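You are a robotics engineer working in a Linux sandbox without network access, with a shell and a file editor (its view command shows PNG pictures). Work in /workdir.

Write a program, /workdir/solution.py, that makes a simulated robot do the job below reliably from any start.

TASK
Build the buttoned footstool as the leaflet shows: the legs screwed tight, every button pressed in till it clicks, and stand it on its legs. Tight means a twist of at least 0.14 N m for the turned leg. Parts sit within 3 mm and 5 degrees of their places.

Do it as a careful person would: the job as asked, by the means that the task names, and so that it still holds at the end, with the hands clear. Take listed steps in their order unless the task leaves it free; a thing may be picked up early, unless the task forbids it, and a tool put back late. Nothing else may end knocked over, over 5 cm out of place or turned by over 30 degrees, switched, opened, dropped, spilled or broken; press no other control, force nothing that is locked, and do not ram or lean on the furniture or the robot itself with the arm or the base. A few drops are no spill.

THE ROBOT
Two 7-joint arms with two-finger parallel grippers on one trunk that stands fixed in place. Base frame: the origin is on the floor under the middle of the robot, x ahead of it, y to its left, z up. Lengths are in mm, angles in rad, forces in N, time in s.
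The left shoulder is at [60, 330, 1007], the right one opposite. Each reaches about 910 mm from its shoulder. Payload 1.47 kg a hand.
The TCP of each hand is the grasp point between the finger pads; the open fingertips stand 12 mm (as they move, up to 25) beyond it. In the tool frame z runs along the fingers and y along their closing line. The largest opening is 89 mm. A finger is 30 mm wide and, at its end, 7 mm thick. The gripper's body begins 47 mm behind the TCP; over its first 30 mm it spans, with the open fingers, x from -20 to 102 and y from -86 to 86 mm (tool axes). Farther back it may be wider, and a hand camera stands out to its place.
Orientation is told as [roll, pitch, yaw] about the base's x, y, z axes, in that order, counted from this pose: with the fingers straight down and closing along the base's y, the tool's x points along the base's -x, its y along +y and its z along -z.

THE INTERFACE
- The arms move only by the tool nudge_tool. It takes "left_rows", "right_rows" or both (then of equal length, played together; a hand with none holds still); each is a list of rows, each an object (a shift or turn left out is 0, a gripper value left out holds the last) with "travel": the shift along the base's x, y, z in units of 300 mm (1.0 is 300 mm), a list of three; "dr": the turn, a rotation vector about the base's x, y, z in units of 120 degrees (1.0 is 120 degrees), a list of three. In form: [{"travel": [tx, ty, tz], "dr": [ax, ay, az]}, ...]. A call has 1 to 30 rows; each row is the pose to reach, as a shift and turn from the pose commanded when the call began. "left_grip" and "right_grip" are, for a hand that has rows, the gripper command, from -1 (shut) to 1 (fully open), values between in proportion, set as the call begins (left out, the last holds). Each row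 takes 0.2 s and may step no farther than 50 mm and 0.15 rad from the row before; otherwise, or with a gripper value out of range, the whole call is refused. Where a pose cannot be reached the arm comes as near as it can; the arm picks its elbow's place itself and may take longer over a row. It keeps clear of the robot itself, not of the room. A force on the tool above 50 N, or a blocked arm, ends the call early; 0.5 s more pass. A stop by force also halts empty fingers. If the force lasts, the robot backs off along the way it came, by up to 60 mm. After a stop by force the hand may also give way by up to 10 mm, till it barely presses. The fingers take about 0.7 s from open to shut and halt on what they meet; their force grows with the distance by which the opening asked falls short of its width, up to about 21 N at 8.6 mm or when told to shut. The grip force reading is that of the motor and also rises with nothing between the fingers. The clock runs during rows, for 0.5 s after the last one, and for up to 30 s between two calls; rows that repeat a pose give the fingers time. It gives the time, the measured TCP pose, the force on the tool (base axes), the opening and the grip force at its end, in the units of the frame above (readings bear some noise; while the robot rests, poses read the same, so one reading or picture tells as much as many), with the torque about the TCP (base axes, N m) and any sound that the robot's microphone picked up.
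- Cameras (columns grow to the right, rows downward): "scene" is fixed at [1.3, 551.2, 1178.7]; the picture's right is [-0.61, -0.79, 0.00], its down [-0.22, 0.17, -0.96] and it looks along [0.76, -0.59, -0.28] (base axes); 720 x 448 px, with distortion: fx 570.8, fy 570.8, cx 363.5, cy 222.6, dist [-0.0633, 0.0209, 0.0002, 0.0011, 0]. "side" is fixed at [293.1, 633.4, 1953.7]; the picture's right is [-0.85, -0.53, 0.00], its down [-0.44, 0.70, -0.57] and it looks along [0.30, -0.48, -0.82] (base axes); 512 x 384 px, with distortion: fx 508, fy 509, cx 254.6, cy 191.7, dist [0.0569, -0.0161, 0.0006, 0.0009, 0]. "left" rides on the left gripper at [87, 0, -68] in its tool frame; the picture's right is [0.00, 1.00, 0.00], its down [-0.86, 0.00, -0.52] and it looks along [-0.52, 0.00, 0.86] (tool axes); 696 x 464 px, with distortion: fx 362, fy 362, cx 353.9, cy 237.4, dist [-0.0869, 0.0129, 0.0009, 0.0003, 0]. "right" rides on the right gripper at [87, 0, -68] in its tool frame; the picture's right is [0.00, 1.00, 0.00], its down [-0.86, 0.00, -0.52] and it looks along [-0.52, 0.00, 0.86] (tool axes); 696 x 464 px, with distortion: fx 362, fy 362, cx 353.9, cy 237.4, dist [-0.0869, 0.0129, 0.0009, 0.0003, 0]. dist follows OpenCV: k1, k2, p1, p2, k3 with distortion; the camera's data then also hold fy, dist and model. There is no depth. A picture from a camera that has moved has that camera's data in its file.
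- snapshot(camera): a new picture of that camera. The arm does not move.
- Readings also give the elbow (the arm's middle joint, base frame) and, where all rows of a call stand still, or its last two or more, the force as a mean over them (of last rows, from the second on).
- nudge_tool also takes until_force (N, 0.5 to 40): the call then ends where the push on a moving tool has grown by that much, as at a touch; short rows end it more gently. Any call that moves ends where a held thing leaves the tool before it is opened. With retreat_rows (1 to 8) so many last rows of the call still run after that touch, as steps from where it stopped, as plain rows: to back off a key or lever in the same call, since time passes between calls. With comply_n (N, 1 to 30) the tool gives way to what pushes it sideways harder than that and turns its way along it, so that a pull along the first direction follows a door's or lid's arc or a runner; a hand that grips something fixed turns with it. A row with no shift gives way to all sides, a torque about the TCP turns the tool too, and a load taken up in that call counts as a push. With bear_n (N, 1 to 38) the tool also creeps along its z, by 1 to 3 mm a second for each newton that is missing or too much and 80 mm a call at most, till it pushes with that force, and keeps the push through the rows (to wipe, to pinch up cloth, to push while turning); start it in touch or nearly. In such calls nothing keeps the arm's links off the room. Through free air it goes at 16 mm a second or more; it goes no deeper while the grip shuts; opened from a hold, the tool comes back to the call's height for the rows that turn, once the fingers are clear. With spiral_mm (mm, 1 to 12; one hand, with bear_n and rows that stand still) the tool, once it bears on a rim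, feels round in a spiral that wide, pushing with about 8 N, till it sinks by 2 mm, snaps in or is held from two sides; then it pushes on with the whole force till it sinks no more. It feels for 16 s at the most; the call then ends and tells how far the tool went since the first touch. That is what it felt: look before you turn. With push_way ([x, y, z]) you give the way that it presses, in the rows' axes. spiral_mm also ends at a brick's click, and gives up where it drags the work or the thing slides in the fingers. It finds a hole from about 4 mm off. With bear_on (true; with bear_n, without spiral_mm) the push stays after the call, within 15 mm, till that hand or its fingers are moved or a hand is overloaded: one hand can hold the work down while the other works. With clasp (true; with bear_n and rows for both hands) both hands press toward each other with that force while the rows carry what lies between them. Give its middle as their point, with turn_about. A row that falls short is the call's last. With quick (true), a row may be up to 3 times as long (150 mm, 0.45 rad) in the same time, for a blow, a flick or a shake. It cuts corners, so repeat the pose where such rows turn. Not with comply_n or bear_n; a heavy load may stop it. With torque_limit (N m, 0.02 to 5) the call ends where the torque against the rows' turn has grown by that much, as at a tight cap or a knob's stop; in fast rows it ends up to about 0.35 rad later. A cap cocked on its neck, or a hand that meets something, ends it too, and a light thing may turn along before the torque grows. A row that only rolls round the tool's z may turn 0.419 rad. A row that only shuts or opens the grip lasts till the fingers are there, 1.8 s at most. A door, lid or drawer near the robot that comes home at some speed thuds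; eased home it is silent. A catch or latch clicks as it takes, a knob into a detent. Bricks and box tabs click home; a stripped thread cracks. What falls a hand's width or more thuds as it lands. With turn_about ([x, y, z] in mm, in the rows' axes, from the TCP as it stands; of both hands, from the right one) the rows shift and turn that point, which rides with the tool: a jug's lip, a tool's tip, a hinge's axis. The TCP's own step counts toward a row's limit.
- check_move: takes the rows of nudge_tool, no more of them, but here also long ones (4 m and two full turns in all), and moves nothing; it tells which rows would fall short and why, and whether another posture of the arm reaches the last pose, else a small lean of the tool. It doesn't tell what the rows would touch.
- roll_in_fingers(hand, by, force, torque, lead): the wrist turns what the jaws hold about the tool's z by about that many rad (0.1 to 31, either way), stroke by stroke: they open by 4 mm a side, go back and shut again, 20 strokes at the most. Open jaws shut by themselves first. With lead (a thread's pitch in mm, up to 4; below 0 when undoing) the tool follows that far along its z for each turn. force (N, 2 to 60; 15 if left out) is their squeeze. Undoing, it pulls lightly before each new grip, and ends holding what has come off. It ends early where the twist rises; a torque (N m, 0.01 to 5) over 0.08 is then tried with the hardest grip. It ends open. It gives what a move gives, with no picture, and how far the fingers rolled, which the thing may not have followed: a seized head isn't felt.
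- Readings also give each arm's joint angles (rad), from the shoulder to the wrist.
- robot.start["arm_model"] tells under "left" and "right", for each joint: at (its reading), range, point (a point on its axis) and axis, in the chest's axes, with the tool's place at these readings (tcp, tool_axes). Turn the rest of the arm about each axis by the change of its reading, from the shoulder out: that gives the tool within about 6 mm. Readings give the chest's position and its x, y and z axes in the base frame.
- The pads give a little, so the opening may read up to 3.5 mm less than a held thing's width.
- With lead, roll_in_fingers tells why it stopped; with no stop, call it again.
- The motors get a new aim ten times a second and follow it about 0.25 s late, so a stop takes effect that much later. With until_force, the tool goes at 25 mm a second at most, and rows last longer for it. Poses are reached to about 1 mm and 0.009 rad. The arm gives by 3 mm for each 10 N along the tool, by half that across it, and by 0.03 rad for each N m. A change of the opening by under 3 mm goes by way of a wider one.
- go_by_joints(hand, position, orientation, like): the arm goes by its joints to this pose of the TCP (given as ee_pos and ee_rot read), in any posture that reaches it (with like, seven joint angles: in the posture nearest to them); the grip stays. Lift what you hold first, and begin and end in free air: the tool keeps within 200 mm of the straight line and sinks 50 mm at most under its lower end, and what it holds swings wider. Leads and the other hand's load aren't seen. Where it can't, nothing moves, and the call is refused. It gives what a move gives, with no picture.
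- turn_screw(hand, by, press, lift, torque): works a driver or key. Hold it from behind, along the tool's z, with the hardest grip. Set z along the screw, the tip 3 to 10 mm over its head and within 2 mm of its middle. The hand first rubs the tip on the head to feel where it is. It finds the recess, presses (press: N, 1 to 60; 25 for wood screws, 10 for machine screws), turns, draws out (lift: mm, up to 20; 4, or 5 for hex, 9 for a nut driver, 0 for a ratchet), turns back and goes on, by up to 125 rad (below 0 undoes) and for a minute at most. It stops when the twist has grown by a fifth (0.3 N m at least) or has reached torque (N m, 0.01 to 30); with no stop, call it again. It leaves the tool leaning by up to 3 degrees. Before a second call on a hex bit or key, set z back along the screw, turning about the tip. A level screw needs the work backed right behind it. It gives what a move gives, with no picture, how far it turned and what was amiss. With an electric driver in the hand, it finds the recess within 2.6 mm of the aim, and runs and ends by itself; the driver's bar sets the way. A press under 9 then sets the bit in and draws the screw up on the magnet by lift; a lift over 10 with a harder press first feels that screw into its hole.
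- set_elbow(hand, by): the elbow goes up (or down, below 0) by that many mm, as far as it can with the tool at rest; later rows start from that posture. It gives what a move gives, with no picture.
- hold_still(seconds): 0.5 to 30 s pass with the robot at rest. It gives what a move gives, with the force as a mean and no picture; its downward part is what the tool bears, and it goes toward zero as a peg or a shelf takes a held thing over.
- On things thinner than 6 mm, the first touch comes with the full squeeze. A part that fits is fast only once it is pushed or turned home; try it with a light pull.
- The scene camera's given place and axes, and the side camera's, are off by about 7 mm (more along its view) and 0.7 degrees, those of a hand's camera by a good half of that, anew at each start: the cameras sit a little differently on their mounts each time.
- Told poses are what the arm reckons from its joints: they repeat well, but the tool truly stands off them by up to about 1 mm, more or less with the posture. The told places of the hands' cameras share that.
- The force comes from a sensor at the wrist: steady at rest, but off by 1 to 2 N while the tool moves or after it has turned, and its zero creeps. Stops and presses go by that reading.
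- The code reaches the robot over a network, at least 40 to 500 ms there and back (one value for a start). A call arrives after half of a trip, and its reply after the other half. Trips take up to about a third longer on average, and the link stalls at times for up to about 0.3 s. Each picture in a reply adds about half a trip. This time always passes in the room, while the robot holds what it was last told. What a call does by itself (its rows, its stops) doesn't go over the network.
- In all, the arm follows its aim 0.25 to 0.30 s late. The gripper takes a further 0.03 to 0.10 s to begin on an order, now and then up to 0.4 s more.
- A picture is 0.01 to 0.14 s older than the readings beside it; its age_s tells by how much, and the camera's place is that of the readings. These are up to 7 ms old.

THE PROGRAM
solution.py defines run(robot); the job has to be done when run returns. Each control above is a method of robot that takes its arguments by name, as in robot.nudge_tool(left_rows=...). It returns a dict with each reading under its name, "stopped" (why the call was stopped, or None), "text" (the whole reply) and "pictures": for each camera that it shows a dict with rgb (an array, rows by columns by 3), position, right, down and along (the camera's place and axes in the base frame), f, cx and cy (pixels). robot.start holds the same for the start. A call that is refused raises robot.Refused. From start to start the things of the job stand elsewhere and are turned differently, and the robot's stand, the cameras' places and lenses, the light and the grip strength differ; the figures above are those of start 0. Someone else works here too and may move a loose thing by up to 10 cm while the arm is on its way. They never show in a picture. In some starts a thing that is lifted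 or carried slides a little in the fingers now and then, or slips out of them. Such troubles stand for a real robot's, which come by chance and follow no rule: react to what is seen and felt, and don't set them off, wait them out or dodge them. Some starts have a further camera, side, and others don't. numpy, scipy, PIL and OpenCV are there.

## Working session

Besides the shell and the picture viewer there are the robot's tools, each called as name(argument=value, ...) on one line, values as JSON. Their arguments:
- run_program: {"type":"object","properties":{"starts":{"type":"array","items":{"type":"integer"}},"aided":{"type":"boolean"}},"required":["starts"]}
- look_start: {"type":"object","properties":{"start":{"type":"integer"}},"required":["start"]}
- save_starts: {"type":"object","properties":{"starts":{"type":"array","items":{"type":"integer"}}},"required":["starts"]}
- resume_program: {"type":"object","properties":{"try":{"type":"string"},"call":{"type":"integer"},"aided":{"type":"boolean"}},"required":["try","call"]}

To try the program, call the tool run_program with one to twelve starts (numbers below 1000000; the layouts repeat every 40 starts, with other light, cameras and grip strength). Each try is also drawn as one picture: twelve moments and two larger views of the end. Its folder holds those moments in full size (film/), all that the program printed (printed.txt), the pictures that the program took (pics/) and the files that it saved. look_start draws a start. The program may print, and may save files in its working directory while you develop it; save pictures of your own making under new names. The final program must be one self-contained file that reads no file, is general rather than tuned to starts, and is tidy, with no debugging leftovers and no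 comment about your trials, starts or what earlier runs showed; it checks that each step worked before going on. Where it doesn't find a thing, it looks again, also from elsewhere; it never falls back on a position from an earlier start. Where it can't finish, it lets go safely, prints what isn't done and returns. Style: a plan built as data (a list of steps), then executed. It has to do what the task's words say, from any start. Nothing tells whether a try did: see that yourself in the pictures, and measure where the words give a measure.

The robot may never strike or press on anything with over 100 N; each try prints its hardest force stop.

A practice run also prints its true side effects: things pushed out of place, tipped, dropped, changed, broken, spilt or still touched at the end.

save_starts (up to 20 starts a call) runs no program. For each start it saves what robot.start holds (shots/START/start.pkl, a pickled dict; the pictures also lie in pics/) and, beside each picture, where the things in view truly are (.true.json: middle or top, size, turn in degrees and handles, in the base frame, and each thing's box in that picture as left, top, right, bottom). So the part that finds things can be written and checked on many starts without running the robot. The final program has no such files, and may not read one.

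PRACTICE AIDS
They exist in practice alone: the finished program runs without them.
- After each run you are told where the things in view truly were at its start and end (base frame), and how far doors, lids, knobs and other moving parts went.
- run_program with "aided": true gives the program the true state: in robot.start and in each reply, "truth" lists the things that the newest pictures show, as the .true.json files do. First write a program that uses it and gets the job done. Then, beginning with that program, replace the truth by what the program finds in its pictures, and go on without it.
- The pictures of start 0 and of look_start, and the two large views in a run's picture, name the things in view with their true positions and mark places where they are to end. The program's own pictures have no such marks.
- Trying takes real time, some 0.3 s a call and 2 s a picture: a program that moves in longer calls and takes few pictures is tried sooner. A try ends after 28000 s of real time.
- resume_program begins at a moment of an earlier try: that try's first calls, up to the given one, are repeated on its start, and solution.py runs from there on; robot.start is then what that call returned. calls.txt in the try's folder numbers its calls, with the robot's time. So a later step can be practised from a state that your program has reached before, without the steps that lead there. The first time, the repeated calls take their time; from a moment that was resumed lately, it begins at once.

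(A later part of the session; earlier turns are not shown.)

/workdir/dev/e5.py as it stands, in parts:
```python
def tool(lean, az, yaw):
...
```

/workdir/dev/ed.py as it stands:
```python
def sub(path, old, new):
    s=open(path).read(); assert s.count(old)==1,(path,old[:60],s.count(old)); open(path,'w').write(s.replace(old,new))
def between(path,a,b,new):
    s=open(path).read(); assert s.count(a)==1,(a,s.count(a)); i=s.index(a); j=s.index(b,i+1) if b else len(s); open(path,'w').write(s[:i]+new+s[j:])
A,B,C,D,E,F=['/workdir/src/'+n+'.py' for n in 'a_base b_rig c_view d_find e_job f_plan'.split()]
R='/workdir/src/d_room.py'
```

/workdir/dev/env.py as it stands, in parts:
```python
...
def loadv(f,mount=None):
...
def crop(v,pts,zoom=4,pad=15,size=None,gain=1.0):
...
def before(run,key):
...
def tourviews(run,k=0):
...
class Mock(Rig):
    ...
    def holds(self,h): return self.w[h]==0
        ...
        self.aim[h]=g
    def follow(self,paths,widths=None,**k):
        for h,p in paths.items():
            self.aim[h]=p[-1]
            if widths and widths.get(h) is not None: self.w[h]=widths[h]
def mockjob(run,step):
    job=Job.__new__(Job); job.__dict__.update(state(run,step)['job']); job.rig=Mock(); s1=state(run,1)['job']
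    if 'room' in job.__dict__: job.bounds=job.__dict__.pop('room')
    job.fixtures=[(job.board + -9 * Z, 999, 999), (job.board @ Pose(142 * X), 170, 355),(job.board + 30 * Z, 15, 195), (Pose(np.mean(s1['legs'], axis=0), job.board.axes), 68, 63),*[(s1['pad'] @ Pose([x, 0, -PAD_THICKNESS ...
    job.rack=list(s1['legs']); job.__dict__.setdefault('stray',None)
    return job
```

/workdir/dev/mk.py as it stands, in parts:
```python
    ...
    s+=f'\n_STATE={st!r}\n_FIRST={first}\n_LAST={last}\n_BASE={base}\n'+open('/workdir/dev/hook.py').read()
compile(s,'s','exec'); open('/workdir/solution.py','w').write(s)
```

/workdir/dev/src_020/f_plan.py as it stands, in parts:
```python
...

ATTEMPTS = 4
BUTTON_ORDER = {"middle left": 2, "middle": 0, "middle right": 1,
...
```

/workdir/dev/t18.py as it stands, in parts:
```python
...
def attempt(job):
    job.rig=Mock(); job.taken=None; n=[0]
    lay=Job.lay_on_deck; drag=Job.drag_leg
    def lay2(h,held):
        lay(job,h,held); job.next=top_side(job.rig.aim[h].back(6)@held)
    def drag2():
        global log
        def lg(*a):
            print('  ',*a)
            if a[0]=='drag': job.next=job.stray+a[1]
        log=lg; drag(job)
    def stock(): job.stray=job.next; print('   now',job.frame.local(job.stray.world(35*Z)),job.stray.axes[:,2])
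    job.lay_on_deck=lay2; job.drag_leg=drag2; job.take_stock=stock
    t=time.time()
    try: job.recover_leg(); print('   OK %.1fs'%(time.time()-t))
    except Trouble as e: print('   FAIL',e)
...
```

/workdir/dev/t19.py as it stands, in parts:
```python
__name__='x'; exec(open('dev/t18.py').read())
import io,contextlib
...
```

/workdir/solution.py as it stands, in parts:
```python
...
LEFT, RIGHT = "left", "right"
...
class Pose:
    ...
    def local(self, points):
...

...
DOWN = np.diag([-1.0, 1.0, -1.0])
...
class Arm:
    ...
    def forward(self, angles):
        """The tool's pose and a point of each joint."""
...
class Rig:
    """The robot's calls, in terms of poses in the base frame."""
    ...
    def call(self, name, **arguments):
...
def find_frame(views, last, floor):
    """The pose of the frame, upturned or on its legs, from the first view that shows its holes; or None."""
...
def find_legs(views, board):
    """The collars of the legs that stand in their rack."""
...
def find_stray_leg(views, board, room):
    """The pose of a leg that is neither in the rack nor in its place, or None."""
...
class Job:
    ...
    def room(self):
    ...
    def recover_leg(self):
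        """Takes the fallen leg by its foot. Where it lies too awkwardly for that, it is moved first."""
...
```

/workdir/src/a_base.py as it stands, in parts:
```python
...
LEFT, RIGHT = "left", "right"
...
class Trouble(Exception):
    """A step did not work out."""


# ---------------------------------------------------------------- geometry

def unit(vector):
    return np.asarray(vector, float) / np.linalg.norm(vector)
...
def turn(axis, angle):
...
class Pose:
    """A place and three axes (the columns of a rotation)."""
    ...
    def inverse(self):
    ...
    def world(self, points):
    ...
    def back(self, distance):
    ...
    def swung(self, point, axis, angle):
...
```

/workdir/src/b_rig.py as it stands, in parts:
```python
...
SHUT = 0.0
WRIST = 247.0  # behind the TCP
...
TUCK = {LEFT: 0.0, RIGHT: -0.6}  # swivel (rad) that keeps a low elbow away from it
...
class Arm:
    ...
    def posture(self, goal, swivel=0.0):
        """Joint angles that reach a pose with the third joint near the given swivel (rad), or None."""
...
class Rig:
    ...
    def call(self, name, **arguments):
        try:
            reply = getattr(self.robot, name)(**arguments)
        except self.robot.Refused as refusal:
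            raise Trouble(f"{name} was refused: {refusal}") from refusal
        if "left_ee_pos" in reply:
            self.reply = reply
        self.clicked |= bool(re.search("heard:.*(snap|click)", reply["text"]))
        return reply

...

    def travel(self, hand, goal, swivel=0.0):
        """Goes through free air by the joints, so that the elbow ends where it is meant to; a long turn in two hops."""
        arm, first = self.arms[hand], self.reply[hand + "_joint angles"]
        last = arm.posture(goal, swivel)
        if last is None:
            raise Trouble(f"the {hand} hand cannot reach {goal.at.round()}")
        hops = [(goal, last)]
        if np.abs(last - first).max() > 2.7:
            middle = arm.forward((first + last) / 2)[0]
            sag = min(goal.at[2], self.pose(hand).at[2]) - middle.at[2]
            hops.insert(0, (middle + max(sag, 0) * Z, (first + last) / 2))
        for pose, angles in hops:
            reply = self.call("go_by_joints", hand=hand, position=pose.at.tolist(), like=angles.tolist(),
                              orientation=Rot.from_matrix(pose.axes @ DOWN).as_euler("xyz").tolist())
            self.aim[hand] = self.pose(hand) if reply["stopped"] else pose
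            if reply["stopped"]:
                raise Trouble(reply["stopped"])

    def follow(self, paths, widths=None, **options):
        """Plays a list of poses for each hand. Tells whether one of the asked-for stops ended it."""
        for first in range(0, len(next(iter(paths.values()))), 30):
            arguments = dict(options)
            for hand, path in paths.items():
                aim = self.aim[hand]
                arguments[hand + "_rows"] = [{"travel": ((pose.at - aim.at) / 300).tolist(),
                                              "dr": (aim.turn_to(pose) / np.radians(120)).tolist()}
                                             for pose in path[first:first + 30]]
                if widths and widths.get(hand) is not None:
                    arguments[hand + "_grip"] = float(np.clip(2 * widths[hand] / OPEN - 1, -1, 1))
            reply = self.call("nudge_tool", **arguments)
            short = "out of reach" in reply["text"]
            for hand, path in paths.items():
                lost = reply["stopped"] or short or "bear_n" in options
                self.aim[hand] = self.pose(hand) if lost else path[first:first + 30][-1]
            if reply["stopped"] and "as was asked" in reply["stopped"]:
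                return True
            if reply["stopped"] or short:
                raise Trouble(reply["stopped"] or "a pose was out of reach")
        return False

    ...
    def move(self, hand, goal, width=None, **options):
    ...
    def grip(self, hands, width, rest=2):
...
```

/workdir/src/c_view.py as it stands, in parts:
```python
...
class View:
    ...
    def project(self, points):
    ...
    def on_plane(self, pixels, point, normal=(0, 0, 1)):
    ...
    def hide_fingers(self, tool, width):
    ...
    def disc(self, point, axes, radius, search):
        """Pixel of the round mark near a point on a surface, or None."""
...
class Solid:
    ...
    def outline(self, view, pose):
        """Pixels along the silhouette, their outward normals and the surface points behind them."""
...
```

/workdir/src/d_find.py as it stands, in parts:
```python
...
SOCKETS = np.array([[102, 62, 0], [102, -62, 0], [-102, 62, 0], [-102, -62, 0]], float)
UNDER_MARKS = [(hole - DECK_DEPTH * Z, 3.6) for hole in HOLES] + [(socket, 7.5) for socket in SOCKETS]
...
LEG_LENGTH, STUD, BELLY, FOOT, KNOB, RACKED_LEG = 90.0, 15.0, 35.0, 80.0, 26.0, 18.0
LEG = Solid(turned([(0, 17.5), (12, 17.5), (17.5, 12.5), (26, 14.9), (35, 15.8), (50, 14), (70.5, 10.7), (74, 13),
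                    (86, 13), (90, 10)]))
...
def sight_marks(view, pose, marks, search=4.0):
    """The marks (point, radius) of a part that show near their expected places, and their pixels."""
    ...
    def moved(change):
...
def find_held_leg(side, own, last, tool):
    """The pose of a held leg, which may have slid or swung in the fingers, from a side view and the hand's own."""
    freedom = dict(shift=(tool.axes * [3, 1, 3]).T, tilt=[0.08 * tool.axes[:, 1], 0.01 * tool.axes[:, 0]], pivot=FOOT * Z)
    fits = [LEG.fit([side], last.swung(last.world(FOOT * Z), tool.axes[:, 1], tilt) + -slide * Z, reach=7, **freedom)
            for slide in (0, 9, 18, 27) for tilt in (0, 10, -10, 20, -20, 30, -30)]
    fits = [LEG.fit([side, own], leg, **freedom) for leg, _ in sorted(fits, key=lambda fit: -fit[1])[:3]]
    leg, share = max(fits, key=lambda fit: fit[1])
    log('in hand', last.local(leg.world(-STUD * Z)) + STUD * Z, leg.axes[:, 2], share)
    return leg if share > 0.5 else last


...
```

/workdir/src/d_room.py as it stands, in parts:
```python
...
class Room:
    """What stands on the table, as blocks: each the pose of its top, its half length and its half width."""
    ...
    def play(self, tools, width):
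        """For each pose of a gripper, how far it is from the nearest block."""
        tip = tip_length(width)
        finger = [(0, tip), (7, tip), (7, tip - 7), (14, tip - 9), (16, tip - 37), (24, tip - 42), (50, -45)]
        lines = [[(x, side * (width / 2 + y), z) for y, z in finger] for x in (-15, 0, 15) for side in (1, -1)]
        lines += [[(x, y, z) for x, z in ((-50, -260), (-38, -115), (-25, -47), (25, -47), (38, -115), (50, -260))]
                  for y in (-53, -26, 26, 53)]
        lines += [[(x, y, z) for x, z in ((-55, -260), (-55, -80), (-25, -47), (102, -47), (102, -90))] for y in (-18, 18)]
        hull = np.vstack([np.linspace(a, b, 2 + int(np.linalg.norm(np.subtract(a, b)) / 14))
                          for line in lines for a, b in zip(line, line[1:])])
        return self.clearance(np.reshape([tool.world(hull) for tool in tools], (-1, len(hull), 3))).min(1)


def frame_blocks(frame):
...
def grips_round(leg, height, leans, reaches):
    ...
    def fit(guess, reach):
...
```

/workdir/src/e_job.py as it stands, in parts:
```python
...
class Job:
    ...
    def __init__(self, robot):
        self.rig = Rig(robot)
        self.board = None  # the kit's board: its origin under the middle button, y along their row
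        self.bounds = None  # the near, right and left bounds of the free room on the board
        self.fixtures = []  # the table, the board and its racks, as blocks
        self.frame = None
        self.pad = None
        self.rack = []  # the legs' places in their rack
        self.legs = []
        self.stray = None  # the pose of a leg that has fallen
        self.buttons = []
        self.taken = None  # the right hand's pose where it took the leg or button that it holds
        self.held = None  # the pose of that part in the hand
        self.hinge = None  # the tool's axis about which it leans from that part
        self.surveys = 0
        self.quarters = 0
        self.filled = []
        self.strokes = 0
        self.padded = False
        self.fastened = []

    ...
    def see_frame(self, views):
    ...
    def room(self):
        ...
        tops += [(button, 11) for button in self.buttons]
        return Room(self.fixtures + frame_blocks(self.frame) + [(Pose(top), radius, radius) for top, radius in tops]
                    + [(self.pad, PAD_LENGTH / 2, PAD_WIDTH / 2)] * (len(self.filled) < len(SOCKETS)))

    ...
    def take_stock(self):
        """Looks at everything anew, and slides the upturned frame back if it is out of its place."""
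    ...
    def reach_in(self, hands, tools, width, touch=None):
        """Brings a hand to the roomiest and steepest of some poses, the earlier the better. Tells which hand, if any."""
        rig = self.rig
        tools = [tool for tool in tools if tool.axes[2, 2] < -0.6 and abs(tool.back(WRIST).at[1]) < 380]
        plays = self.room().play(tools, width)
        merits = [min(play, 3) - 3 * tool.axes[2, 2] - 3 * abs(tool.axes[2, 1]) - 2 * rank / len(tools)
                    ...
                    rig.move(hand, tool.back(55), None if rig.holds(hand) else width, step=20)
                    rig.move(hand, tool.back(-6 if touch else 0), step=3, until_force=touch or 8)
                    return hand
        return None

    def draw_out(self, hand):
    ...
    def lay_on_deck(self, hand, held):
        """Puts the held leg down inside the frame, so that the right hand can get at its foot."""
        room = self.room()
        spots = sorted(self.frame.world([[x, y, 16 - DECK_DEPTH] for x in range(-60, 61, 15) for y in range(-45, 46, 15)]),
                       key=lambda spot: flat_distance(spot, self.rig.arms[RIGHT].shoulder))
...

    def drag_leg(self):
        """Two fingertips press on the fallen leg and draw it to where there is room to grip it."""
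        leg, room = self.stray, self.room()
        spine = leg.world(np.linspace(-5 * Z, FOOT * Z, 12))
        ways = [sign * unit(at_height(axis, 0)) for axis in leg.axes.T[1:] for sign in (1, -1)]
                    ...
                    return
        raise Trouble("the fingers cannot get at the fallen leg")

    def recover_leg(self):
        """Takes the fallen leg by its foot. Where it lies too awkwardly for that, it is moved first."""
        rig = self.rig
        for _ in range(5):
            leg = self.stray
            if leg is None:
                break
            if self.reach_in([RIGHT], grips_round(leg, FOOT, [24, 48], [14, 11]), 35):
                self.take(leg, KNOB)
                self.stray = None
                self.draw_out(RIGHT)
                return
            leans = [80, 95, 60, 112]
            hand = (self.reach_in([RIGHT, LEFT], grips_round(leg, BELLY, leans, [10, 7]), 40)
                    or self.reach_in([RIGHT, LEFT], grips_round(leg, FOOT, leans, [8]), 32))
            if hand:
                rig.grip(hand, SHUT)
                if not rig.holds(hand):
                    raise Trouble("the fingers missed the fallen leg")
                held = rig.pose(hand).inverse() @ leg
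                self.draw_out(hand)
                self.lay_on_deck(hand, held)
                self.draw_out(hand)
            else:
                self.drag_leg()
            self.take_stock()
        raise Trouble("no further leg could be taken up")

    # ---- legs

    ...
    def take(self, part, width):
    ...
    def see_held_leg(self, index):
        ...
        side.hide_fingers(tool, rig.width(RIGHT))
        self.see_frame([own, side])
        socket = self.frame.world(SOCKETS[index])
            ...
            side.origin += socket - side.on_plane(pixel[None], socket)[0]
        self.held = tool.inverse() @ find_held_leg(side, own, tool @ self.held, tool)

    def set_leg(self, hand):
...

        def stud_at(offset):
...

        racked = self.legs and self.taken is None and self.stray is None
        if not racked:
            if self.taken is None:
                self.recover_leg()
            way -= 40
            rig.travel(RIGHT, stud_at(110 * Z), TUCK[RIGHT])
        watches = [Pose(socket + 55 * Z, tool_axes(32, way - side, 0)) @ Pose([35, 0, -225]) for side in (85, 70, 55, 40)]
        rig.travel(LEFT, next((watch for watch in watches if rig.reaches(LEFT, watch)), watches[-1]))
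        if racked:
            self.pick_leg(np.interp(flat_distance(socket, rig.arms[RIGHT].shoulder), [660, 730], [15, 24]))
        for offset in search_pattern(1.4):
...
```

```bash
cd /workdir && cat src/*.py > solution.py && cat >> solution.py <<'EOF'

import pickle
_S=%r
def run(robot):
    for k,v in pickle.loads(_S)['start'].items(): robot.start[k]=v
    rig=Rig(robot); arm=rig.arms[LEFT]; q0=np.array(rig.reply['left_joint angles']); print(q0)
    def go(q,like=True):
        p=arm.forward(q)[0]; o=Rot.from_matrix(p.axes @ DOWN).as_euler("xyz")
        try:
            r=rig.call("go_by_joints",hand=LEFT,position=p.at.tolist(),orientation=o.tolist(),**({'like':q.tolist()} if like else {})); s=np.round(r['left_joint angles'],2)
        except Trouble as e: s='NO'
        print(q.round(2),o.round(2),like,s); return not isinstance(s,str)
    for q7 in (2.0,1.4,1.0,0.6,0.2,-0.2,-0.6,-1.0,-1.4,-2.0):
        q=q0.copy(); q[6]=q7; q[4]-=0.2; q[3]+=0.05
        if go(q) or go(q,False): go(q0)
EOF
python3 - <<'EOF'
s=open('/workdir/solution.py').read().replace('_S=%r','_S='+repr(open('/workdir/runs/024_start52/state_1.pkl','rb').read())); open('/workdir/solution.py','w').write(s)
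EOF
cat > dev/t21.py <<'EOF'
exec(open('/workdir/dev/env.py').read())
run='024_start52'
job=mockjob(run,1); views=tourviews(run,0)
job.frame=find_frame(views,job.frame,job.board.at[2])
job.legs=[leg for leg in find_legs(views, job.board) if job.board.local(leg)[1] < job.bounds[1] - 20]
job.stray=find_stray_leg(views,job.board,job.room())
job.take_stock=lambda: setattr(job,'stray',None)
try: job.recover_leg()
except Trouble as e: print(e)
EOF
python3 dev/t21.py
```

```text
frame [730.02  35.25 809.12] moved [0.16 0.23 0.  ] [ 0.    0.   -0.02]
stray [769.5   32.   804.17] [-0.71  0.7  -0.09] 0.9588173178458289
reach in left [769.46  32.04 820.65] [ 0.18 -0.18 -0.97] 40 [6.14]
      travel left [759.  42. 974.] [ 0.36  0.74 -0.    1.1   0.14  0.89  2.66]
reach in left [729.69  63.39 818.95] [ 0.12  0.2  -0.97] 30 [5.74]
      travel left [723.  52. 974.] [ 0.47  0.81  0.    0.92 -0.27  1.24 -1.54]
no further leg could be taken up
```

resume_program(try="024_start52", call=73)

```text
start 52: the program ran to its end; ended at 168 s after 22 calls; force stops 0; side effects: fs leg3 is still touched; picture: runs/025_start52/film.png
truly, at the start (base frame, mm): footstool frame middle [730.0, 35.0, 789.0], turned -91.0 degrees; stool pad middle [746.0, 295.0, 799.0], turned -1.0 degrees; turned leg middle [643.0, -247.0, 824.0], turned -91.0 degrees; turned leg middle [645.0, -172.0, 824.0], turned -91.0 degrees; turned leg middle [728.0, -250.0, 824.0], turned -91.0 degrees; turned leg middle [730.0, -175.0, 824.0], turned -91.0 degrees; covered button middle [572.0, 207.0, 794.0], turned -91.0 degrees; covered button middle [571.0, 151.0, 794.0], turned -91.0 degrees; covered button middle [570.0, 95.0, 794.0], turned -91.0 degrees; covered button middle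 [568.0, 39.0, 794.0], turned -91.0 degrees; covered button middle [567.0, -17.0, 794.0], turned -91.0 degrees; covered button middle [565.0, -73.0, 794.0], turned -91.0 degrees; covered button middle [564.0, -129.0, 794.0], turned -91.0 degrees; grey job board middle [710.0, 36.0, 779.0], turned -91.0 degrees
truly, at the end (base frame, mm): footstool frame middle [730.0, 35.0, 789.0], turned -91.0 degrees; stool pad middle [746.0, 295.0, 799.0], turned -1.0 degrees; turned leg middle [643.0, -247.0, 824.0], turned -91.0 degrees; turned leg middle [645.0, -172.0, 824.0], turned -91.0 degrees; turned leg middle [728.0, -250.0, 824.0], turned -91.0 degrees; turned leg middle [762.0, 41.0, 957.0], turned 167.0 degrees; covered button middle [572.0, 207.0, 794.0], turned -91.0 degrees; covered button middle [571.0, 151.0, 794.0], turned -91.0 degrees; covered button middle [570.0, 95.0, 794.0], turned -91.0 degrees; covered button middle [568.0, 39.0, 794.0], turned -91.0 degrees; covered button middle [567.0, -17.0, 794.0], turned -91.0 degrees; covered button middle [565.0, -73.0, 794.0], turned -91.0 degrees; covered button middle [564.0, -129.0, 794.0], turned -91.0 degrees; grey job board middle [710.0, 36.0, 779.0], turned -91.0 degrees; leaflet middle [1026.0, -14.0, 893.0], turned -91.0 degrees
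[ 0.396  0.749 -0.052  1.091  0.182  0.899  2.635]
[ 0.4   0.75 -0.05  1.14 -0.02  0.9   2.  ] [ 0.34 -0.1  -1.53] True [ 0.38  0.75 -0.03  1.13 -0.04  0.9   2.01]
[ 0.4   0.75 -0.05  1.09  0.18  0.9   2.64] [ 0.07 -0.42 -0.8 ] True [ 0.41  0.75 -0.07  1.09  0.19  0.9   2.63]
[ 0.4   0.75 -0.05  1.14 -0.02  0.9   1.4 ] [ 0.34  0.11 -2.1 ] True [ 0.38  0.75 -0.03  1.13 -0.04  0.91  1.41]
[ 0.4   0.75 -0.05  1.09  0.18  0.9   2.64] [ 0.07 -0.42 -0.8 ] True [ 0.41  0.75 -0.08  1.08  0.21  0.91  2.62]
[ 0.4   0.75 -0.05  1.14 -0.02  0.9   1.  ] [ 0.27  0.23 -2.48] True NO
[ 0.4   0.75 -0.05  1.14 -0.02  0.9   1.  ] [ 0.27  0.23 -2.48] False [ 0.15  0.78  0.35  1.13 -0.36  0.93  1.16]
[ 0.4   0.75 -0.05  1.09  0.18  0.9   2.64] [ 0.07 -0.42 -0.8 ] True [ 0.39  0.75 -0.04  1.09  0.18  0.9   2.64]
[ 0.4   0.75 -0.05  1.14 -0.02  0.9   0.6 ] [ 0.16  0.32 -2.89] True NO
[ 0.4   0.75 -0.05  1.14 -0.02  0.9   0.6 ] [ 0.16  0.32 -2.89] False [-0.14  0.97  0.98  1.08 -0.94  1.11  0.96]
[ 0.4   0.75 -0.05  1.09  0.18  0.9   2.64] [ 0.07 -0.42 -0.8 ] True [ 0.4   0.75 -0.06  1.08  0.19  0.91  2.63]
[ 0.4   0.75 -0.05  1.14 -0.02  0.9   0.2 ] [0.02 0.36 2.97] True NO
[ 0.4   0.75 -0.05  1.14 -0.02  0.9   0.2 ] [0.02 0.36 2.97] False NO
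[ 0.4   0.75 -0.05  1.14 -0.02  0.9  -0.2 ] [-0.13  0.33  2.55] True NO
[ 0.4   0.75 -0.05  1.14 -0.02  0.9  -0.2 ] [-0.13  0.33  2.55] False NO
[ 0.4   0.75 -0.05  1.14 -0.02  0.9  -0.6 ] [-0.25  0.26  2.14] True NO
[ 0.4   0.75 -0.05  1.14 -0.02  0.9  -0.6 ] [-0.25  0.26  2.14] False NO
[ 0.4   0.75 -0.05  1.14 -0.02  0.9  -1.  ] [-0.33  0.14  1.74] True NO
[ 0.4   0.75 -0.05  1.14 -0.02  0.9  -1.  ] [-0.33  0.14  1.74] False NO
[ 0.4   0.75 -0.05  1.14 -0.02  0.9  -1.4 ] [-0.36  0.01  1.37] True NO
[ 0.4   0.75 -0.05  1.14 -0.02  0.9  -1.4 ] [-0.36  0.01  1.37] False NO
[ 0.4   0.75 -0.05  1.14 -0.02  0.9  -2.  ] [-0.3  -0.19  0.8 ] True NO
[ 0.4   0.75 -0.05  1.14 -0.02  0.9  -2.  ] [-0.3  -0.19  0.8 ] False NO
```

```bash
cd /workdir && python3 - <<'EOF'
s=open('/workdir/solution.py').read()
s=s[:s.index("    for q7 in (2.0")]+'''    for q7 in (1.5,1.0,0.2,-0.9,-2.0,-0.6,0.9,-0.7,1.0,-1.0,1.5,-2):
        q=q0.copy(); q[6]=q7; q[4]-=0.2; q[3]+=0.05
        go(q)
'''
open('/workdir/solution.py','w').write(s)
EOF
```

```text
(no output)
```

resume_program(try="024_start52", call=73)

```text
start 52: the program ran to its end; ended at 172 s after 12 calls; force stops 0; side effects: fs leg3 is still touched; picture: runs/026_start52/film.png
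truly, at the start (base frame, mm): footstool frame middle [730.0, 35.0, 789.0], turned -91.0 degrees; stool pad middle [746.0, 295.0, 799.0], turned -1.0 degrees; turned leg middle [643.0, -247.0, 824.0], turned -91.0 degrees; turned leg middle [645.0, -172.0, 824.0], turned -91.0 degrees; turned leg middle [728.0, -250.0, 824.0], turned -91.0 degrees; turned leg middle [730.0, -175.0, 824.0], turned -91.0 degrees; covered button middle [572.0, 207.0, 794.0], turned -91.0 degrees; covered button middle [571.0, 151.0, 794.0], turned -91.0 degrees; covered button middle [570.0, 95.0, 794.0], turned -91.0 degrees; covered button middle [568.0, 39.0, 794.0], turned -91.0 degrees; covered button middle [567.0, -17.0, 794.0], turned -91.0 degrees; covered button middle [565.0, -73.0, 794.0], turned -91.0 degrees; covered button middle [564.0, -129.0, 794.0], turned -91.0 degrees; grey job board middle [710.0, 36.0, 779.0], turned -91.0 degrees
truly, at the end (base frame, mm): footstool frame middle [730.0, 35.0, 789.0], turned -91.0 degrees; stool pad middle [746.0, 295.0, 799.0], turned -1.0 degrees; turned leg middle [643.0, -247.0, 824.0], turned -91.0 degrees; turned leg middle [645.0, -172.0, 824.0], turned -91.0 degrees; turned leg middle [728.0, -250.0, 824.0], turned -91.0 degrees; turned leg middle [761.0, 69.0, 931.0], turned 140.0 degrees; covered button middle [572.0, 207.0, 794.0], turned -91.0 degrees; covered button middle [571.0, 151.0, 794.0], turned -91.0 degrees; covered button middle [570.0, 95.0, 794.0], turned -91.0 degrees; covered button middle [568.0, 39.0, 794.0], turned -91.0 degrees; covered button middle [567.0, -17.0, 794.0], turned -91.0 degrees; covered button middle [565.0, -73.0, 794.0], turned -91.0 degrees; covered button middle [564.0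, -129.0, 794.0], turned -91.0 degrees; grey job board middle [710.0, 36.0, 779.0], turned -91.0 degrees; leaflet middle [1026.0, -14.0, 893.0], turned -91.0 degrees
[ 0.396  0.749 -0.052  1.091  0.182  0.899  2.635]
[ 0.4   0.75 -0.05  1.14 -0.02  0.9   1.5 ] [ 0.35  0.08 -2.  ] True [ 0.4   0.75 -0.05  1.13 -0.01  0.91  1.5 ]
[ 0.4   0.75 -0.05  1.14 -0.02  0.9   1.  ] [ 0.27  0.23 -2.48] True [ 0.39  0.75 -0.04  1.14 -0.03  0.9   1.01]
[ 0.4   0.75 -0.05  1.14 -0.02  0.9   0.2 ] [0.02 0.36 2.97] True [ 0.39  0.75 -0.04  1.13 -0.03  0.91  0.21]
[ 0.4   0.75 -0.05  1.14 -0.02  0.9  -0.9 ] [-0.31  0.17  1.84] True [ 0.39  0.75 -0.04  1.14 -0.03  0.9  -0.9 ]
[ 0.4   0.75 -0.05  1.14 -0.02  0.9  -2.  ] [-0.3  -0.19  0.8 ] True [ 0.38  0.75 -0.02  1.14 -0.04  0.9  -1.98]
[ 0.4   0.75 -0.05  1.14 -0.02  0.9  -0.6 ] [-0.25  0.26  2.14] True [ 0.42  0.75 -0.08  1.13  0.    0.9  -0.61]
[ 0.4   0.75 -0.05  1.14 -0.02  0.9   0.9 ] [ 0.25  0.26 -2.58] True [ 0.41  0.75 -0.07  1.13 -0.    0.9   0.89]
[ 0.4   0.75 -0.05  1.14 -0.02  0.9  -0.7 ] [-0.27  0.23  2.04] True [ 0.38  0.75 -0.03  1.14 -0.04  0.9  -0.69]
[ 0.4   0.75 -0.05  1.14 -0.02  0.9   1.  ] [ 0.27  0.23 -2.48] True [ 0.4   0.75 -0.06  1.14 -0.01  0.9   0.99]
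[ 0.4   0.75 -0.05  1.14 -0.02  0.9  -1.  ] [-0.33  0.14  1.74] True [ 0.37  0.75 -0.01  1.13 -0.06  0.91 -0.98]
[ 0.4   0.75 -0.05  1.14 -0.02  0.9   1.5 ] [ 0.35  0.08 -2.  ] True NO
[ 0.4   0.75 -0.05  1.14 -0.02  0.9  -2.  ] [-0.3  -0.19  0.8 ] True [ 0.38  0.75 -0.03  1.14 -0.04  0.9  -1.98]
```

```bash
cd /workdir && cat > /tmp/e.py <<'EOF'
exec(open('dev/ed.py').read())
between(B,"    def travel(self, hand, goal","    def follow(",'''    def hop(self, hand, goal, angles):
        reply = self.call("go_by_joints", hand=hand, position=goal.at.tolist(), like=angles.tolist(),
                          orientation=Rot.from_matrix(goal.axes @ DOWN).as_euler("xyz").tolist())
        self.aim[hand] = self.pose(hand) if reply["stopped"] else goal
        if reply["stopped"]:
            raise Trouble(reply["stopped"])

    def travel(self, hand, goal, swivel=0.0, stride=2.0):
        """Goes through free air by the joints, so that the elbow ends where it is meant to; if refused, in shorter hops."""
        arm, first = self.arms[hand], self.reply[hand + "_joint angles"]
        last = arm.posture(goal, swivel)
        if last is None:
            raise Trouble(f"the {hand} hand cannot reach {goal.at.round()}")
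        lowest = min(goal.at[2], self.pose(hand).at[2])
        try:
            for angles in np.linspace(first, last, 2 + int(np.abs(last - first).max() / stride))[1:-1]:
                pose = arm.forward(angles)[0]
                self.hop(hand, pose + max(lowest - pose.at[2], 0) * Z, angles)
            self.hop(hand, goal, last)
        except Refusal:
            if stride < 0.6:
                raise
            self.travel(hand, goal, swivel, stride / 2)

''')
sub(B,'raise Trouble(f"{name} was refused','raise Refusal(f"{name} was refused')
sub(A,'''    """A step did not work out."""
''','''    """A step did not work out."""


class Refusal(Trouble):
    """The robot refused a call, and nothing moved."""
''')
EOF
python3 /tmp/e.py
grep -B5 -m1 "missed the part" runs/024_start45/log.txt | cut -c1-170; cat > dev/t22.py <<'EOF'
exec(open('/workdir/dev/env.py').read())
run='024_start49'; ims=[]
fs=before(run,"in hand"); f=fs[-5]; n=int(f[-7:-4])
for k in (n-1,n):
    v=loadv(f'runs/{run}/v{k:03d}.pkl'); t=[x for x in v.truth if 'frame' in x['name']][0]
    print([(x['centre'],x['tilt']) for x in v.truth if 'leg' in x['name']], v.tool.at, v.tool.axes[:,2])
    fr=Pose(np.array(t['centre'])+20*Z,turn(Z,t['yaw']))
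    pts,px=sight_marks(v,fr,UNDER_MARKS,6)
    im=np.clip(v.rgb[...,::-1],0,255).astype(np.uint8).copy()
    for p in px: cv2.circle(im,tuple(p.astype(int)),9,(0,255,255),1)
    ims.append(im)
cv2.imwrite('my/a.png',np.hstack(ims))
EOF
python3 dev/t22.py; awk '/STEP 9 set the fourth leg in call 479/,/call 547/' runs/024_start49/log.txt | grep -E "# (frame|side|in hand)|TRUE" | head -20
```

```text
351 go_by R t 783.3 [624.5, 72.4, 973.7] F [0.0, -0.2, 0.1] T [0.02, 0.01, -0.01] w 46.4 g 0.1 q [1.2, 0.7, -0.6, 1.3, -0.5, 1.0, 1.8] ey -122
352 nudge R t 785.5 [624.5, 73.1, 854.8] F [0.2, -0.2, -0.1] T [0.02, 0.03, 0.0] w 35.3 g 0.1 q [1.1, 1.0, -0.5, 1.2, -0.4, 1.1, 1.8] ey -97
353 nudge R t 788.8 [640.5, 59.9, 835.4] F [0.4, -0.7, 0.0] T [0.02, 0.01, 0.01] w 35.3 g 0.1 q [1.1, 1.0, -0.5, 1.2, -0.4, 1.0, 1.8] ey -99
      ! stopped in row 13 (right hand): touch
354 nudge R t 790.7 [639.8, 60.0, 836.2] F [0.0, -0.1, 0.0] T [0.01, -0.01, 0.01] w 0.0 g 21.8 q [1.1, 1.0, -0.5, 1.2, -0.4, 1.0, 1.8] ey -99
   # TROUBLE Trouble('the fingers missed the part') ['go', 'set_leg', 'recover_leg', 'take']
[([636.0, -94.0, 892.0], 178), ([757.0, -91.0, 847.0], 180), ([625.0, 109.0, 847.0], 180), ([749.0, 113.0, 847.0], 180)] [618.5 -87.9 938.5] [ 0.74 -0.24 -0.63]
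[([636.0, -94.0, 892.0], 178), ([757.0, -91.0, 847.0], 180), ([625.0, 109.0, 847.0], 180), ([749.0, 113.0, 847.0], 180)] [ 666.    50.  1036.7] [-0.12 -0.52 -0.85]
      TRUE turned leg (635.0, -95.0, 892.0) 153.0 177 [838.0, 945.0]
   # frame [691.85  10.42 809.22] moved [0.4  0.94 0.  ] [ 0.   0.  -0.1]
   # side off [-0.13  0.04  0.  ]
   # in hand [1.33 0.1  0.55] [-0.01 -0.    1.  ] 0.82
      TRUE turned leg (635.0, -94.0, 892.0) 152.0 178 [839.0, 945.0]
   # frame [691.68  10.36 809.22] moved [-0.17 -0.06  0.  ] [0.   0.   0.06]
   # side off [-0.27  0.09  0.  ]
   # in hand [-0.25  0.   -0.36] [0. 0. 1.] 0.86
      TRUE turned leg (636.0, -94.0, 892.0) 153.0 179 [839.0, 945.0]
   # frame [691.73  10.32 809.22] moved [ 0.05 -0.04  0.  ] [ 0.    0.   -0.04]
   # side off [-0.2   0.06  0.  ]
   # in hand [-0.61 -0.02  0.1 ] [ 0.01 -0.01  1.  ] 0.78
      TRUE turned leg (635.0, -94.0, 892.0) 153.0 179 [839.0, 945.0]
   # frame [691.76  10.4  809.22] moved [0.03 0.09 0.  ] [ 0.    0.   -0.03]
   # side off [-0.18  0.13  0.  ]
   # in hand [-1.09 -0.04  0.06] [ 0.01 -0.    1.  ] 0.86
      TRUE turned leg (635.0, -93.0, 891.0) 153.0 178 [838.0, 944.0]
   # frame [691.68  10.37 809.22] moved [-0.07 -0.04  0.  ] [0.   0.   0.07]
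   # side off [-0.14  0.05  0.  ]
   # in hand [-1.27  0.05 -0.2 ] [ 0.02 -0.    1.  ] 0.8
```

View /workdir/my/a.png

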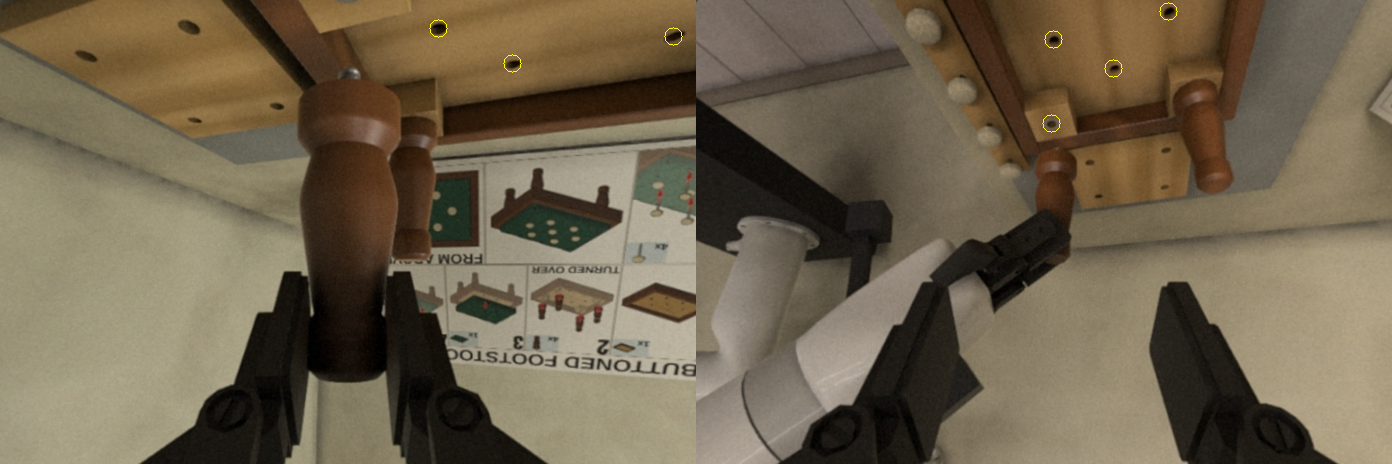

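```bash
cd /workdir && cat > dev/t22.py <<'EOF'
exec(open('/workdir/dev/env.py').read())
run='024_start49'; ims=[]
fs=before(run,"in hand")
for f in fs[-7:-4]:
    n=int(f[-7:-4])
    own,side=[loadv(f'runs/{run}/v{k:03d}.pkl') for k in (n-1,n)]
    tool=own.tool; side.hide_fingers(tool,own.read['right_width'])
    t=[x for x in own.truth if 'leg' in x['name']][0]; print(t)
    last=Pose(np.array(t['centre'])-37.5*Z)
    leg=find_held_leg(side,own,last,tool); print(leg.world(-15*Z),leg.world(37.5*Z))
    freedom = dict(shift=(tool.axes * [3, 1, 3]).T, tilt=[0.08 * tool.axes[:, 1], 0.01 * tool.axes[:, 0]], pivot=FOOT * Z)
    for vs in ([side],[own]):
        l,s=LEG.fit(vs,leg,**freedom); print('  ',l.world(-15*Z),l.world(37.5*Z),l.axes[:,2],s)
    print('socket',side.on_plane(side.disc(np.array([632.6,-95,809.]),np.eye(3),7.5,5)[None],809*Z))
    ims.append(np.hstack([cv2.resize(crop(v,np.r_[LEG.outline(v,leg)[0],v.project(leg.world([[0,0,-15]]))],gain=1.6),(500,500)) for v in (own,side)]))
cv2.imwrite('my/a.png',ims[0])
EOF
python3 dev/t22.py
```

```text
{'name': 'turned leg', 'centre': [635.0, -94.0, 892.0], 'size': [36.0, 36.0, 105.0], 'yaw': 153.0, 'tilt': 179, 'foot_top_z': [839.0, 945.0]}
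in hand [-3.23  0.5  -0.16] [ 0.01 -0.    1.  ] 0.8463855421686747
[631.77 -93.5  839.34] [632.23 -93.61 891.84]
   [636.07 -94.87 838.2 ] [634.46 -94.32 890.67] [-0.03  0.01  1.  ] 1.0
   [631.53 -93.43 839.37] [631.99 -93.54 891.87] [ 0.01 -0.    1.  ] 0.924901185770751
socket [[633.38 -94.05 809.  ]]
{'name': 'turned leg', 'centre': [635.0, -93.0, 891.0], 'size': [36.0, 36.0, 105.0], 'yaw': 153.0, 'tilt': 178, 'foot_top_z': [838.0, 944.0]}
in hand [-3.24  0.12  0.26] [ 0.02 -0.    1.  ] 0.8047337278106509
[631.76 -92.88 838.76] [632.68 -93.03 891.25]
   [636.63 -94.54 838.35] [635.03 -93.88 890.82] [-0.03  0.01  1.  ] 1.0
   [631.65 -92.86 838.78] [632.53 -92.99 891.27] [ 0.02 -0.    1.  ] 0.90234375
socket [[633.4  -94.04 809.  ]]
{'name': 'turned leg', 'centre': [636.0, -94.0, 892.0], 'size': [36.0, 36.0, 105.0], 'yaw': 153.0, 'tilt': 178, 'foot_top_z': [839.0, 945.0]}
in hand [-3.65  0.71  0.18] [ 0.02 -0.    1.  ] 0.7687687687687688
[632.35 -93.29 839.68] [633.26 -93.42 892.17]
   [637.91 -94.98 838.82] [635.74 -94.16 891.27] [-0.04  0.02  1.  ] 1.0
   [632.35 -93.34 839.71] [633.16 -93.36 892.2 ] [ 0.02 -0.    1.  ] 0.8392156862745098
socket [[633.4  -94.07 809.  ]]
```

View /workdir/my/a.png

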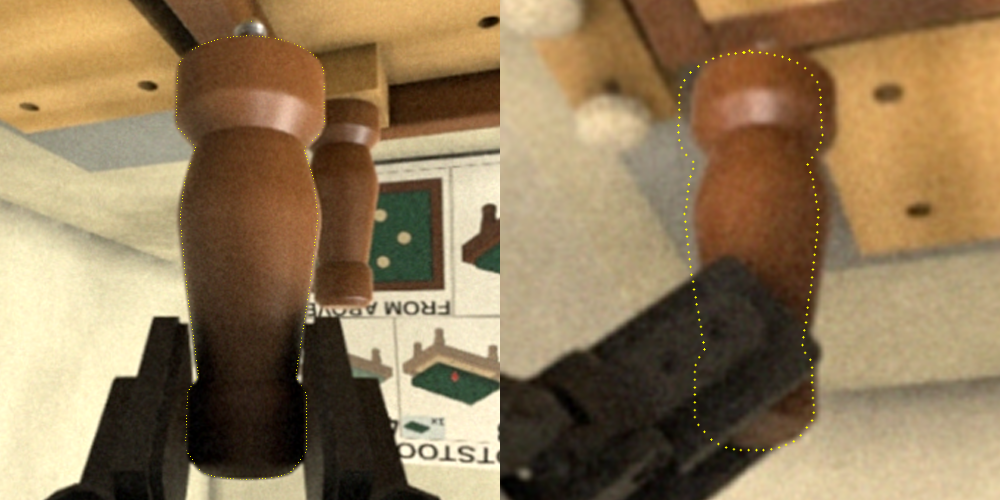

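```bash
cd /workdir && cat > /tmp/e.py <<'EOF'
exec(open('dev/ed.py').read())
between(D,"    freedom = dict(shift","    log('in hand'",'''    swing = dict(shift=3 * tool.axes.T[::2], tilt=0.08 * tool.axes[:, 1], pivot=FOOT * Z)
    fits = [LEG.fit([side], last.swung(last.world(FOOT * Z), tool.axes[:, 1], tilt) + -slide * Z, reach=7, **swing)
            for slide in (0, 9, -9, 18, 27) for tilt in (0, 10, -10, 20, -20, 30, -30)]
    fits = [LEG.fit([side, own], leg, (tool.axes * [3, 1, 3]).T, (tool.axes * [0.01, 0.08, 0.01]).T, FOOT * Z)
            for leg, _ in sorted(fits, key=lambda fit: -fit[1])[:3]]
    leg, share = LEG.fit([side], max(fits, key=lambda fit: fit[1])[0], reach=6, **swing)
''')
between(R,"        finger = [(0, tip)","        return self.clearance",'''        finger = [(0, tip - 37), (0, tip), (7, tip), (7, tip - 7), (14, tip - 9), (16, tip - 37), (24, tip - 42), (50, -45)]
        lines = [[(x, side * (width / 2 + y), z) for y, z in finger] for x in (-15, 0, 15) for side in (1, -1)]
        lines += [[(x, y, z) for x, z in ((-50, -260), (-38, -115), (-25, -47), (25, -47), (38, -115), (50, -260))]
                  for y in (-53, -26, 26, 53)]
        lines += [[(x, y, z) for x, z in ((-55, -260), (-55, -80), (-25, -47), (102, -47), (102, -90))] for y in (-18, 18)]
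        hull = np.vstack([np.linspace(a, b, 2 + int(np.linalg.norm(np.subtract(a, b)) / (4 if b[2] > -30 else 14)))[1:]
                          for line in lines for a, b in zip(line, line[1:])])
''')
sub(E,'''        self.stray = None  # the pose of a leg that has fallen
''','''        self.stray = None  # the pose of a leg that has fallen
        self.snags = []  # blocks that stand for what the fingers met on their way to it
''')
sub(E,"return Room(self.fixtures + frame_blocks(self.frame) + [(Pose(top), radius, radius) for top, radius in tops]\n","return Room(self.fixtures + frame_blocks(self.frame) + [(Pose(top), radius, radius) for top, radius in tops]\n")
sub(E,"        self.snags = []  # blocks that stand for what the fingers met on their way to it\n","        self.balked = []  # tool poses on the way to which the fingers met something\n")
sub(E,"if tool.axes[2, 2] < -0.6 and abs(tool.back(WRIST).at[1]) < 380]","if tool.axes[2, 2] < -0.6 and abs(tool.back(WRIST).at[1]) < 380\n                 and all(np.linalg.norm(tool.back(55).at - other.back(55).at) > 12 for other in self.balked)]")
sub(E,'''                    rig.move(hand, tool.back(-6 if touch else 0), step=3, until_force=touch or 8)
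''','''                    if rig.move(hand, tool.back(-6 if touch else 0), step=3, until_force=touch or 8) and not touch:
                        self.balked.append(tool)
                        raise Trouble("the fingers met something on their way")
''')
sub(E,'''to where there is room to grip it."""''','''to where there is more room. Tells whether they could."""''')
sub(E,'''                    return
        raise Trouble("the fingers cannot get at the fallen leg")
''','''                    return True
        return False
''')
between(E,"    def recover_leg(self):","    # ---- legs",'''    def recover_leg(self):
        """Takes the fallen leg by its foot. Where it lies too awkwardly, it is moved first or left for later."""
        rig = self.rig
        for _ in range(5):
            leg, self.stray = self.stray, None
            if leg is None:
                return
            if self.reach_in([RIGHT], grips_round(leg, FOOT, [24, 48], [14, 11]), 35):
                self.take(leg, KNOB)
                self.draw_out(RIGHT)
                return
            leans = [80, 95, 60, 112]
            hand = (self.reach_in([RIGHT, LEFT], grips_round(leg, BELLY, leans, [10, 7]), 40)
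                    or self.reach_in([RIGHT, LEFT], grips_round(leg, FOOT, leans, [8]), 32))
            if hand:
                rig.grip(hand, SHUT)
                if not rig.holds(hand):
                    raise Trouble("the fingers missed the fallen leg")
                held = rig.pose(hand).inverse() @ leg
                self.draw_out(hand)
                self.lay_on_deck(hand, held)
                self.draw_out(hand)
            elif not self.drag_leg(leg):
                return
            self.take_stock()

''')
sub(E,"    def drag_leg(self):","    def drag_leg(self, leg):")
sub(E,"        leg, room = self.stray, self.room()\n","        room = self.room()\n")
between(E,"        racked = self.legs and","        watches =",'''        if self.taken is None and self.stray is None and not self.legs:
            self.take_stock()
        self.recover_leg()
        if self.taken is not None:
            way -= 40
            rig.travel(RIGHT, stud_at(110 * Z), TUCK[RIGHT])
        elif not self.legs:
            raise Trouble("no further leg could be taken up")
''')
sub(E,"        if racked:\n","        if self.taken is None:\n")
between(E,"        self.see_frame([own, side])","        self.held = tool.inverse() @ find_held",'''        frame = find_frame([own, side], self.frame, self.board.at[2])
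        self.frame = frame or self.frame
        socket = self.frame.world(SOCKETS[index])
        pixel = side.disc(socket, self.frame.axes, 7.5, 5)
        if pixel is not None:
            log('side off', socket - side.on_plane(pixel[None], socket)[0])
            side.origin += socket - side.on_plane(pixel[None], socket)[0]
        elif frame is None:
            raise Trouble("the socket was not found")
''')
sub(F,"ATTEMPTS = 4","ATTEMPTS = 5")
sub('dev/env.py',"job.rack=list(s1['legs']);","job.rack=list(s1['legs']); job.balked=[];")
sub('dev/t18.py',"def drag2():","def drag2(leg):"); sub('dev/t18.py',"log=lg; drag(job)","log=lg; return drag(job,leg)")
sub('dev/t18.py',"print('   OK %.1fs'%(time.time()-t))","print('   OK' if job.taken else 'FAIL left')")
EOF
python3 /tmp/e.py; cat > dev/t22.py <<'EOF'
exec(open('/workdir/dev/env.py').read())
log=lambda *a:None
for run in sorted(glob.glob('runs/021*')+glob.glob('runs/024*')):
  run=run[5:]
  for f in before(run,"in hand")[:6]:
    n=int(f[-7:-4])
    own,side=[loadv(f'runs/{run}/v{k:03d}.pkl') for k in (n-1,n)]
    tool=own.tool; side.hide_fingers(tool,own.read['right_width'])
    t=max([x for x in own.truth if 'leg' in x['name']],key=lambda x:x['centre'][2])
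    last=Pose(np.array(t['centre'])-37.5*Z)
    leg=find_held_leg(side,own,last,tool)
    both=LEG.fit([side, own], leg, (tool.axes * [3, 1, 3]).T, (tool.axes * [0.01, 0.08, 0.01]).T, FOOT * Z)[0]
    print(run,n,leg.world(37.5*Z)-t['centre'],round(np.degrees(np.arccos(leg.axes[2,2])),1),180-t['tilt'],'| both',both.world(37.5*Z)-t['centre'],round(np.degrees(np.arccos(both.axes[2,2])),1))
EOF
python3 dev/t22.py
```

```text
021_start43 35 [0.46 0.74 0.84] 0.3 0 | both [0.72 0.86 0.33] 0.4
021_start43 38 [0.61 0.39 1.16] 0.7 1 | both [0.88 0.48 0.79] 1.2
021_start43 72 [-0.14  1.18  0.45] 0.2 0 | both [ 0.15  1.53 -0.01] 0.5
021_start43 75 [0.27 1.28 0.86] 0.2 0 | both [0.51 1.54 0.62] 0.2
021_start44 35 [ 0.12 -0.39  0.55] 0.6 0 | both [ 0.09 -0.43  0.69] 0.2
021_start44 38 [0.63 0.26 0.35] 0.5 0 | both [0.66 0.27 0.23] 0.0
021_start44 72 [ 0.51 -0.31  0.62] 0.3 0 | both [ 0.53 -0.34  0.83] 0.4
021_start44 75 [ 1.05 -0.16 -0.11] 0.3 0 | both [ 1.04 -0.25  0.03] 0.2
021_start46 35 [ 1.83 -0.84  2.04] 0.2 0 | both [ 1.53 -1.05  2.64] 0.6
021_start46 38 [ 1.93 -0.28  1.93] 0.4 0 | both [ 1.64 -0.42  2.5 ] 1.1
021_start46 72 [ 1.22 -0.01  1.01] 0.3 0 | both [ 1.2  -0.15  1.5 ] 0.4
021_start46 75 [1.07 0.41 1.36] 0.2 1 | both [0.81 0.21 2.  ] 0.2
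021_start46 109 [ 1.18 -0.37  1.63] 12.3 12 | both [ 0.67 -0.63  2.65] 12.9
021_start46 112 [ 1.01 -0.4   1.69] 0.3 0 | both [ 0.23 -0.78  2.63] 0.3
021_start47 35 [0.88 0.96 1.9 ] 0.6 0 | both [0.16 0.69 2.89] 0.6
021_start47 38 [0.9  0.87 1.42] 0.0 1 | both [0.1  0.58 2.71] 1.0
021_start47 72 [1.04 1.56 1.29] 1.4 1 | both [0.59 1.28 2.15] 0.5
021_start47 75 [0.58 1.71 1.74] 2.0 1 | both [-0.03  1.43  2.34] 0.3
021_start48 35 [0.79 0.55 0.39] 0.5 0 | both [1.01 0.66 0.16] 0.4
021_start48 38 [ 0.22  0.65 -0.15] 0.2 0 | both [ 0.22  0.68 -0.05] 0.1
021_start48 72 [ 0.36  0.63 -0.31] 1.0 1 | both [ 0.42  0.72 -0.48] 1.1
021_start48 75 [0.48 0.26 0.5 ] 0.2 0 | both [0.55 0.3  0.53] 0.2
024_start41 113 [-0.81  0.1  -0.2 ] 0.8 1 | both [ 0.19 -0.23  0.02] 1.0
024_start41 286 [-1.01  0.02 -0.41] 3.9 4 | both [-0.87 -0.19 -1.13] 3.4
024_start41 429 [-0.06 -0.63 -0.18] 0.7 1 | both [ 0.55 -0.67  0.25] 0.9
024_start41 548 [-0.87  0.58  0.32] 0.9 1 | both [-0.53  0.5   0.36] 1.0
024_start45 77 [-1.01  0.02  0.41] 0.3 0 | both [-0.96 -0.03  0.3 ] 0.3
024_start45 219 [-1.23 -0.2   1.05] 1.7 2 | both [-0.99 -0.37  0.45] 2.0
024_start49 77 [-0.09  0.14 -0.54] 1.3 0 | both [-0.58  0.3   0.41] 0.8
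024_start49 183 [-0.24  0.45 -0.73] 1.4 1 | both [-0.95  0.65  0.18] 1.4
024_start49 188 [-0.07  0.22 -0.94] 0.3 1 | both [-0.72  0.4   0.03] 0.3
024_start49 329 [ 0.62 -0.81 -1.23] 1.5 1 | both [-2.15 -0.71 -0.04] 0.8
024_start49 448 [ 0.1  -0.43 -1.09] 0.6 0 | both [-2.17  0.27  0.02] 2.1
024_start49 484 [ 0.25 -0.84 -1.59] 3.2 3 | both [-2.01 -0.15 -0.5 ] 0.8
```

```bash
cd /workdir && python3 dev/t19.py | tail -8; python3 dev/mk.py
```

```text
Traceback (most recent call last):
  File "/workdir/dev/t19.py", line 14, in <module>
    with contextlib.redirect_stdout(s): attempt(job)
                                        ~~~~~~~^^^^^
  File "<string>", line 16, in attempt
  File "/workdir/src/e_job.py", line 283, in recover_leg
    elif not self.drag_leg(leg):
             ~~~~~~~~~~~~~^^^^^
  File "<string>", line 12, in drag2
  File "/workdir/src/e_job.py", line 255, in drag_leg
    log('drag', shift)
    ~~~^^^^^^^^^^^^^^^
  File "<string>", line 11, in lg
TypeError: unsupported operand type(s) for +: 'NoneType' and 'float'
```

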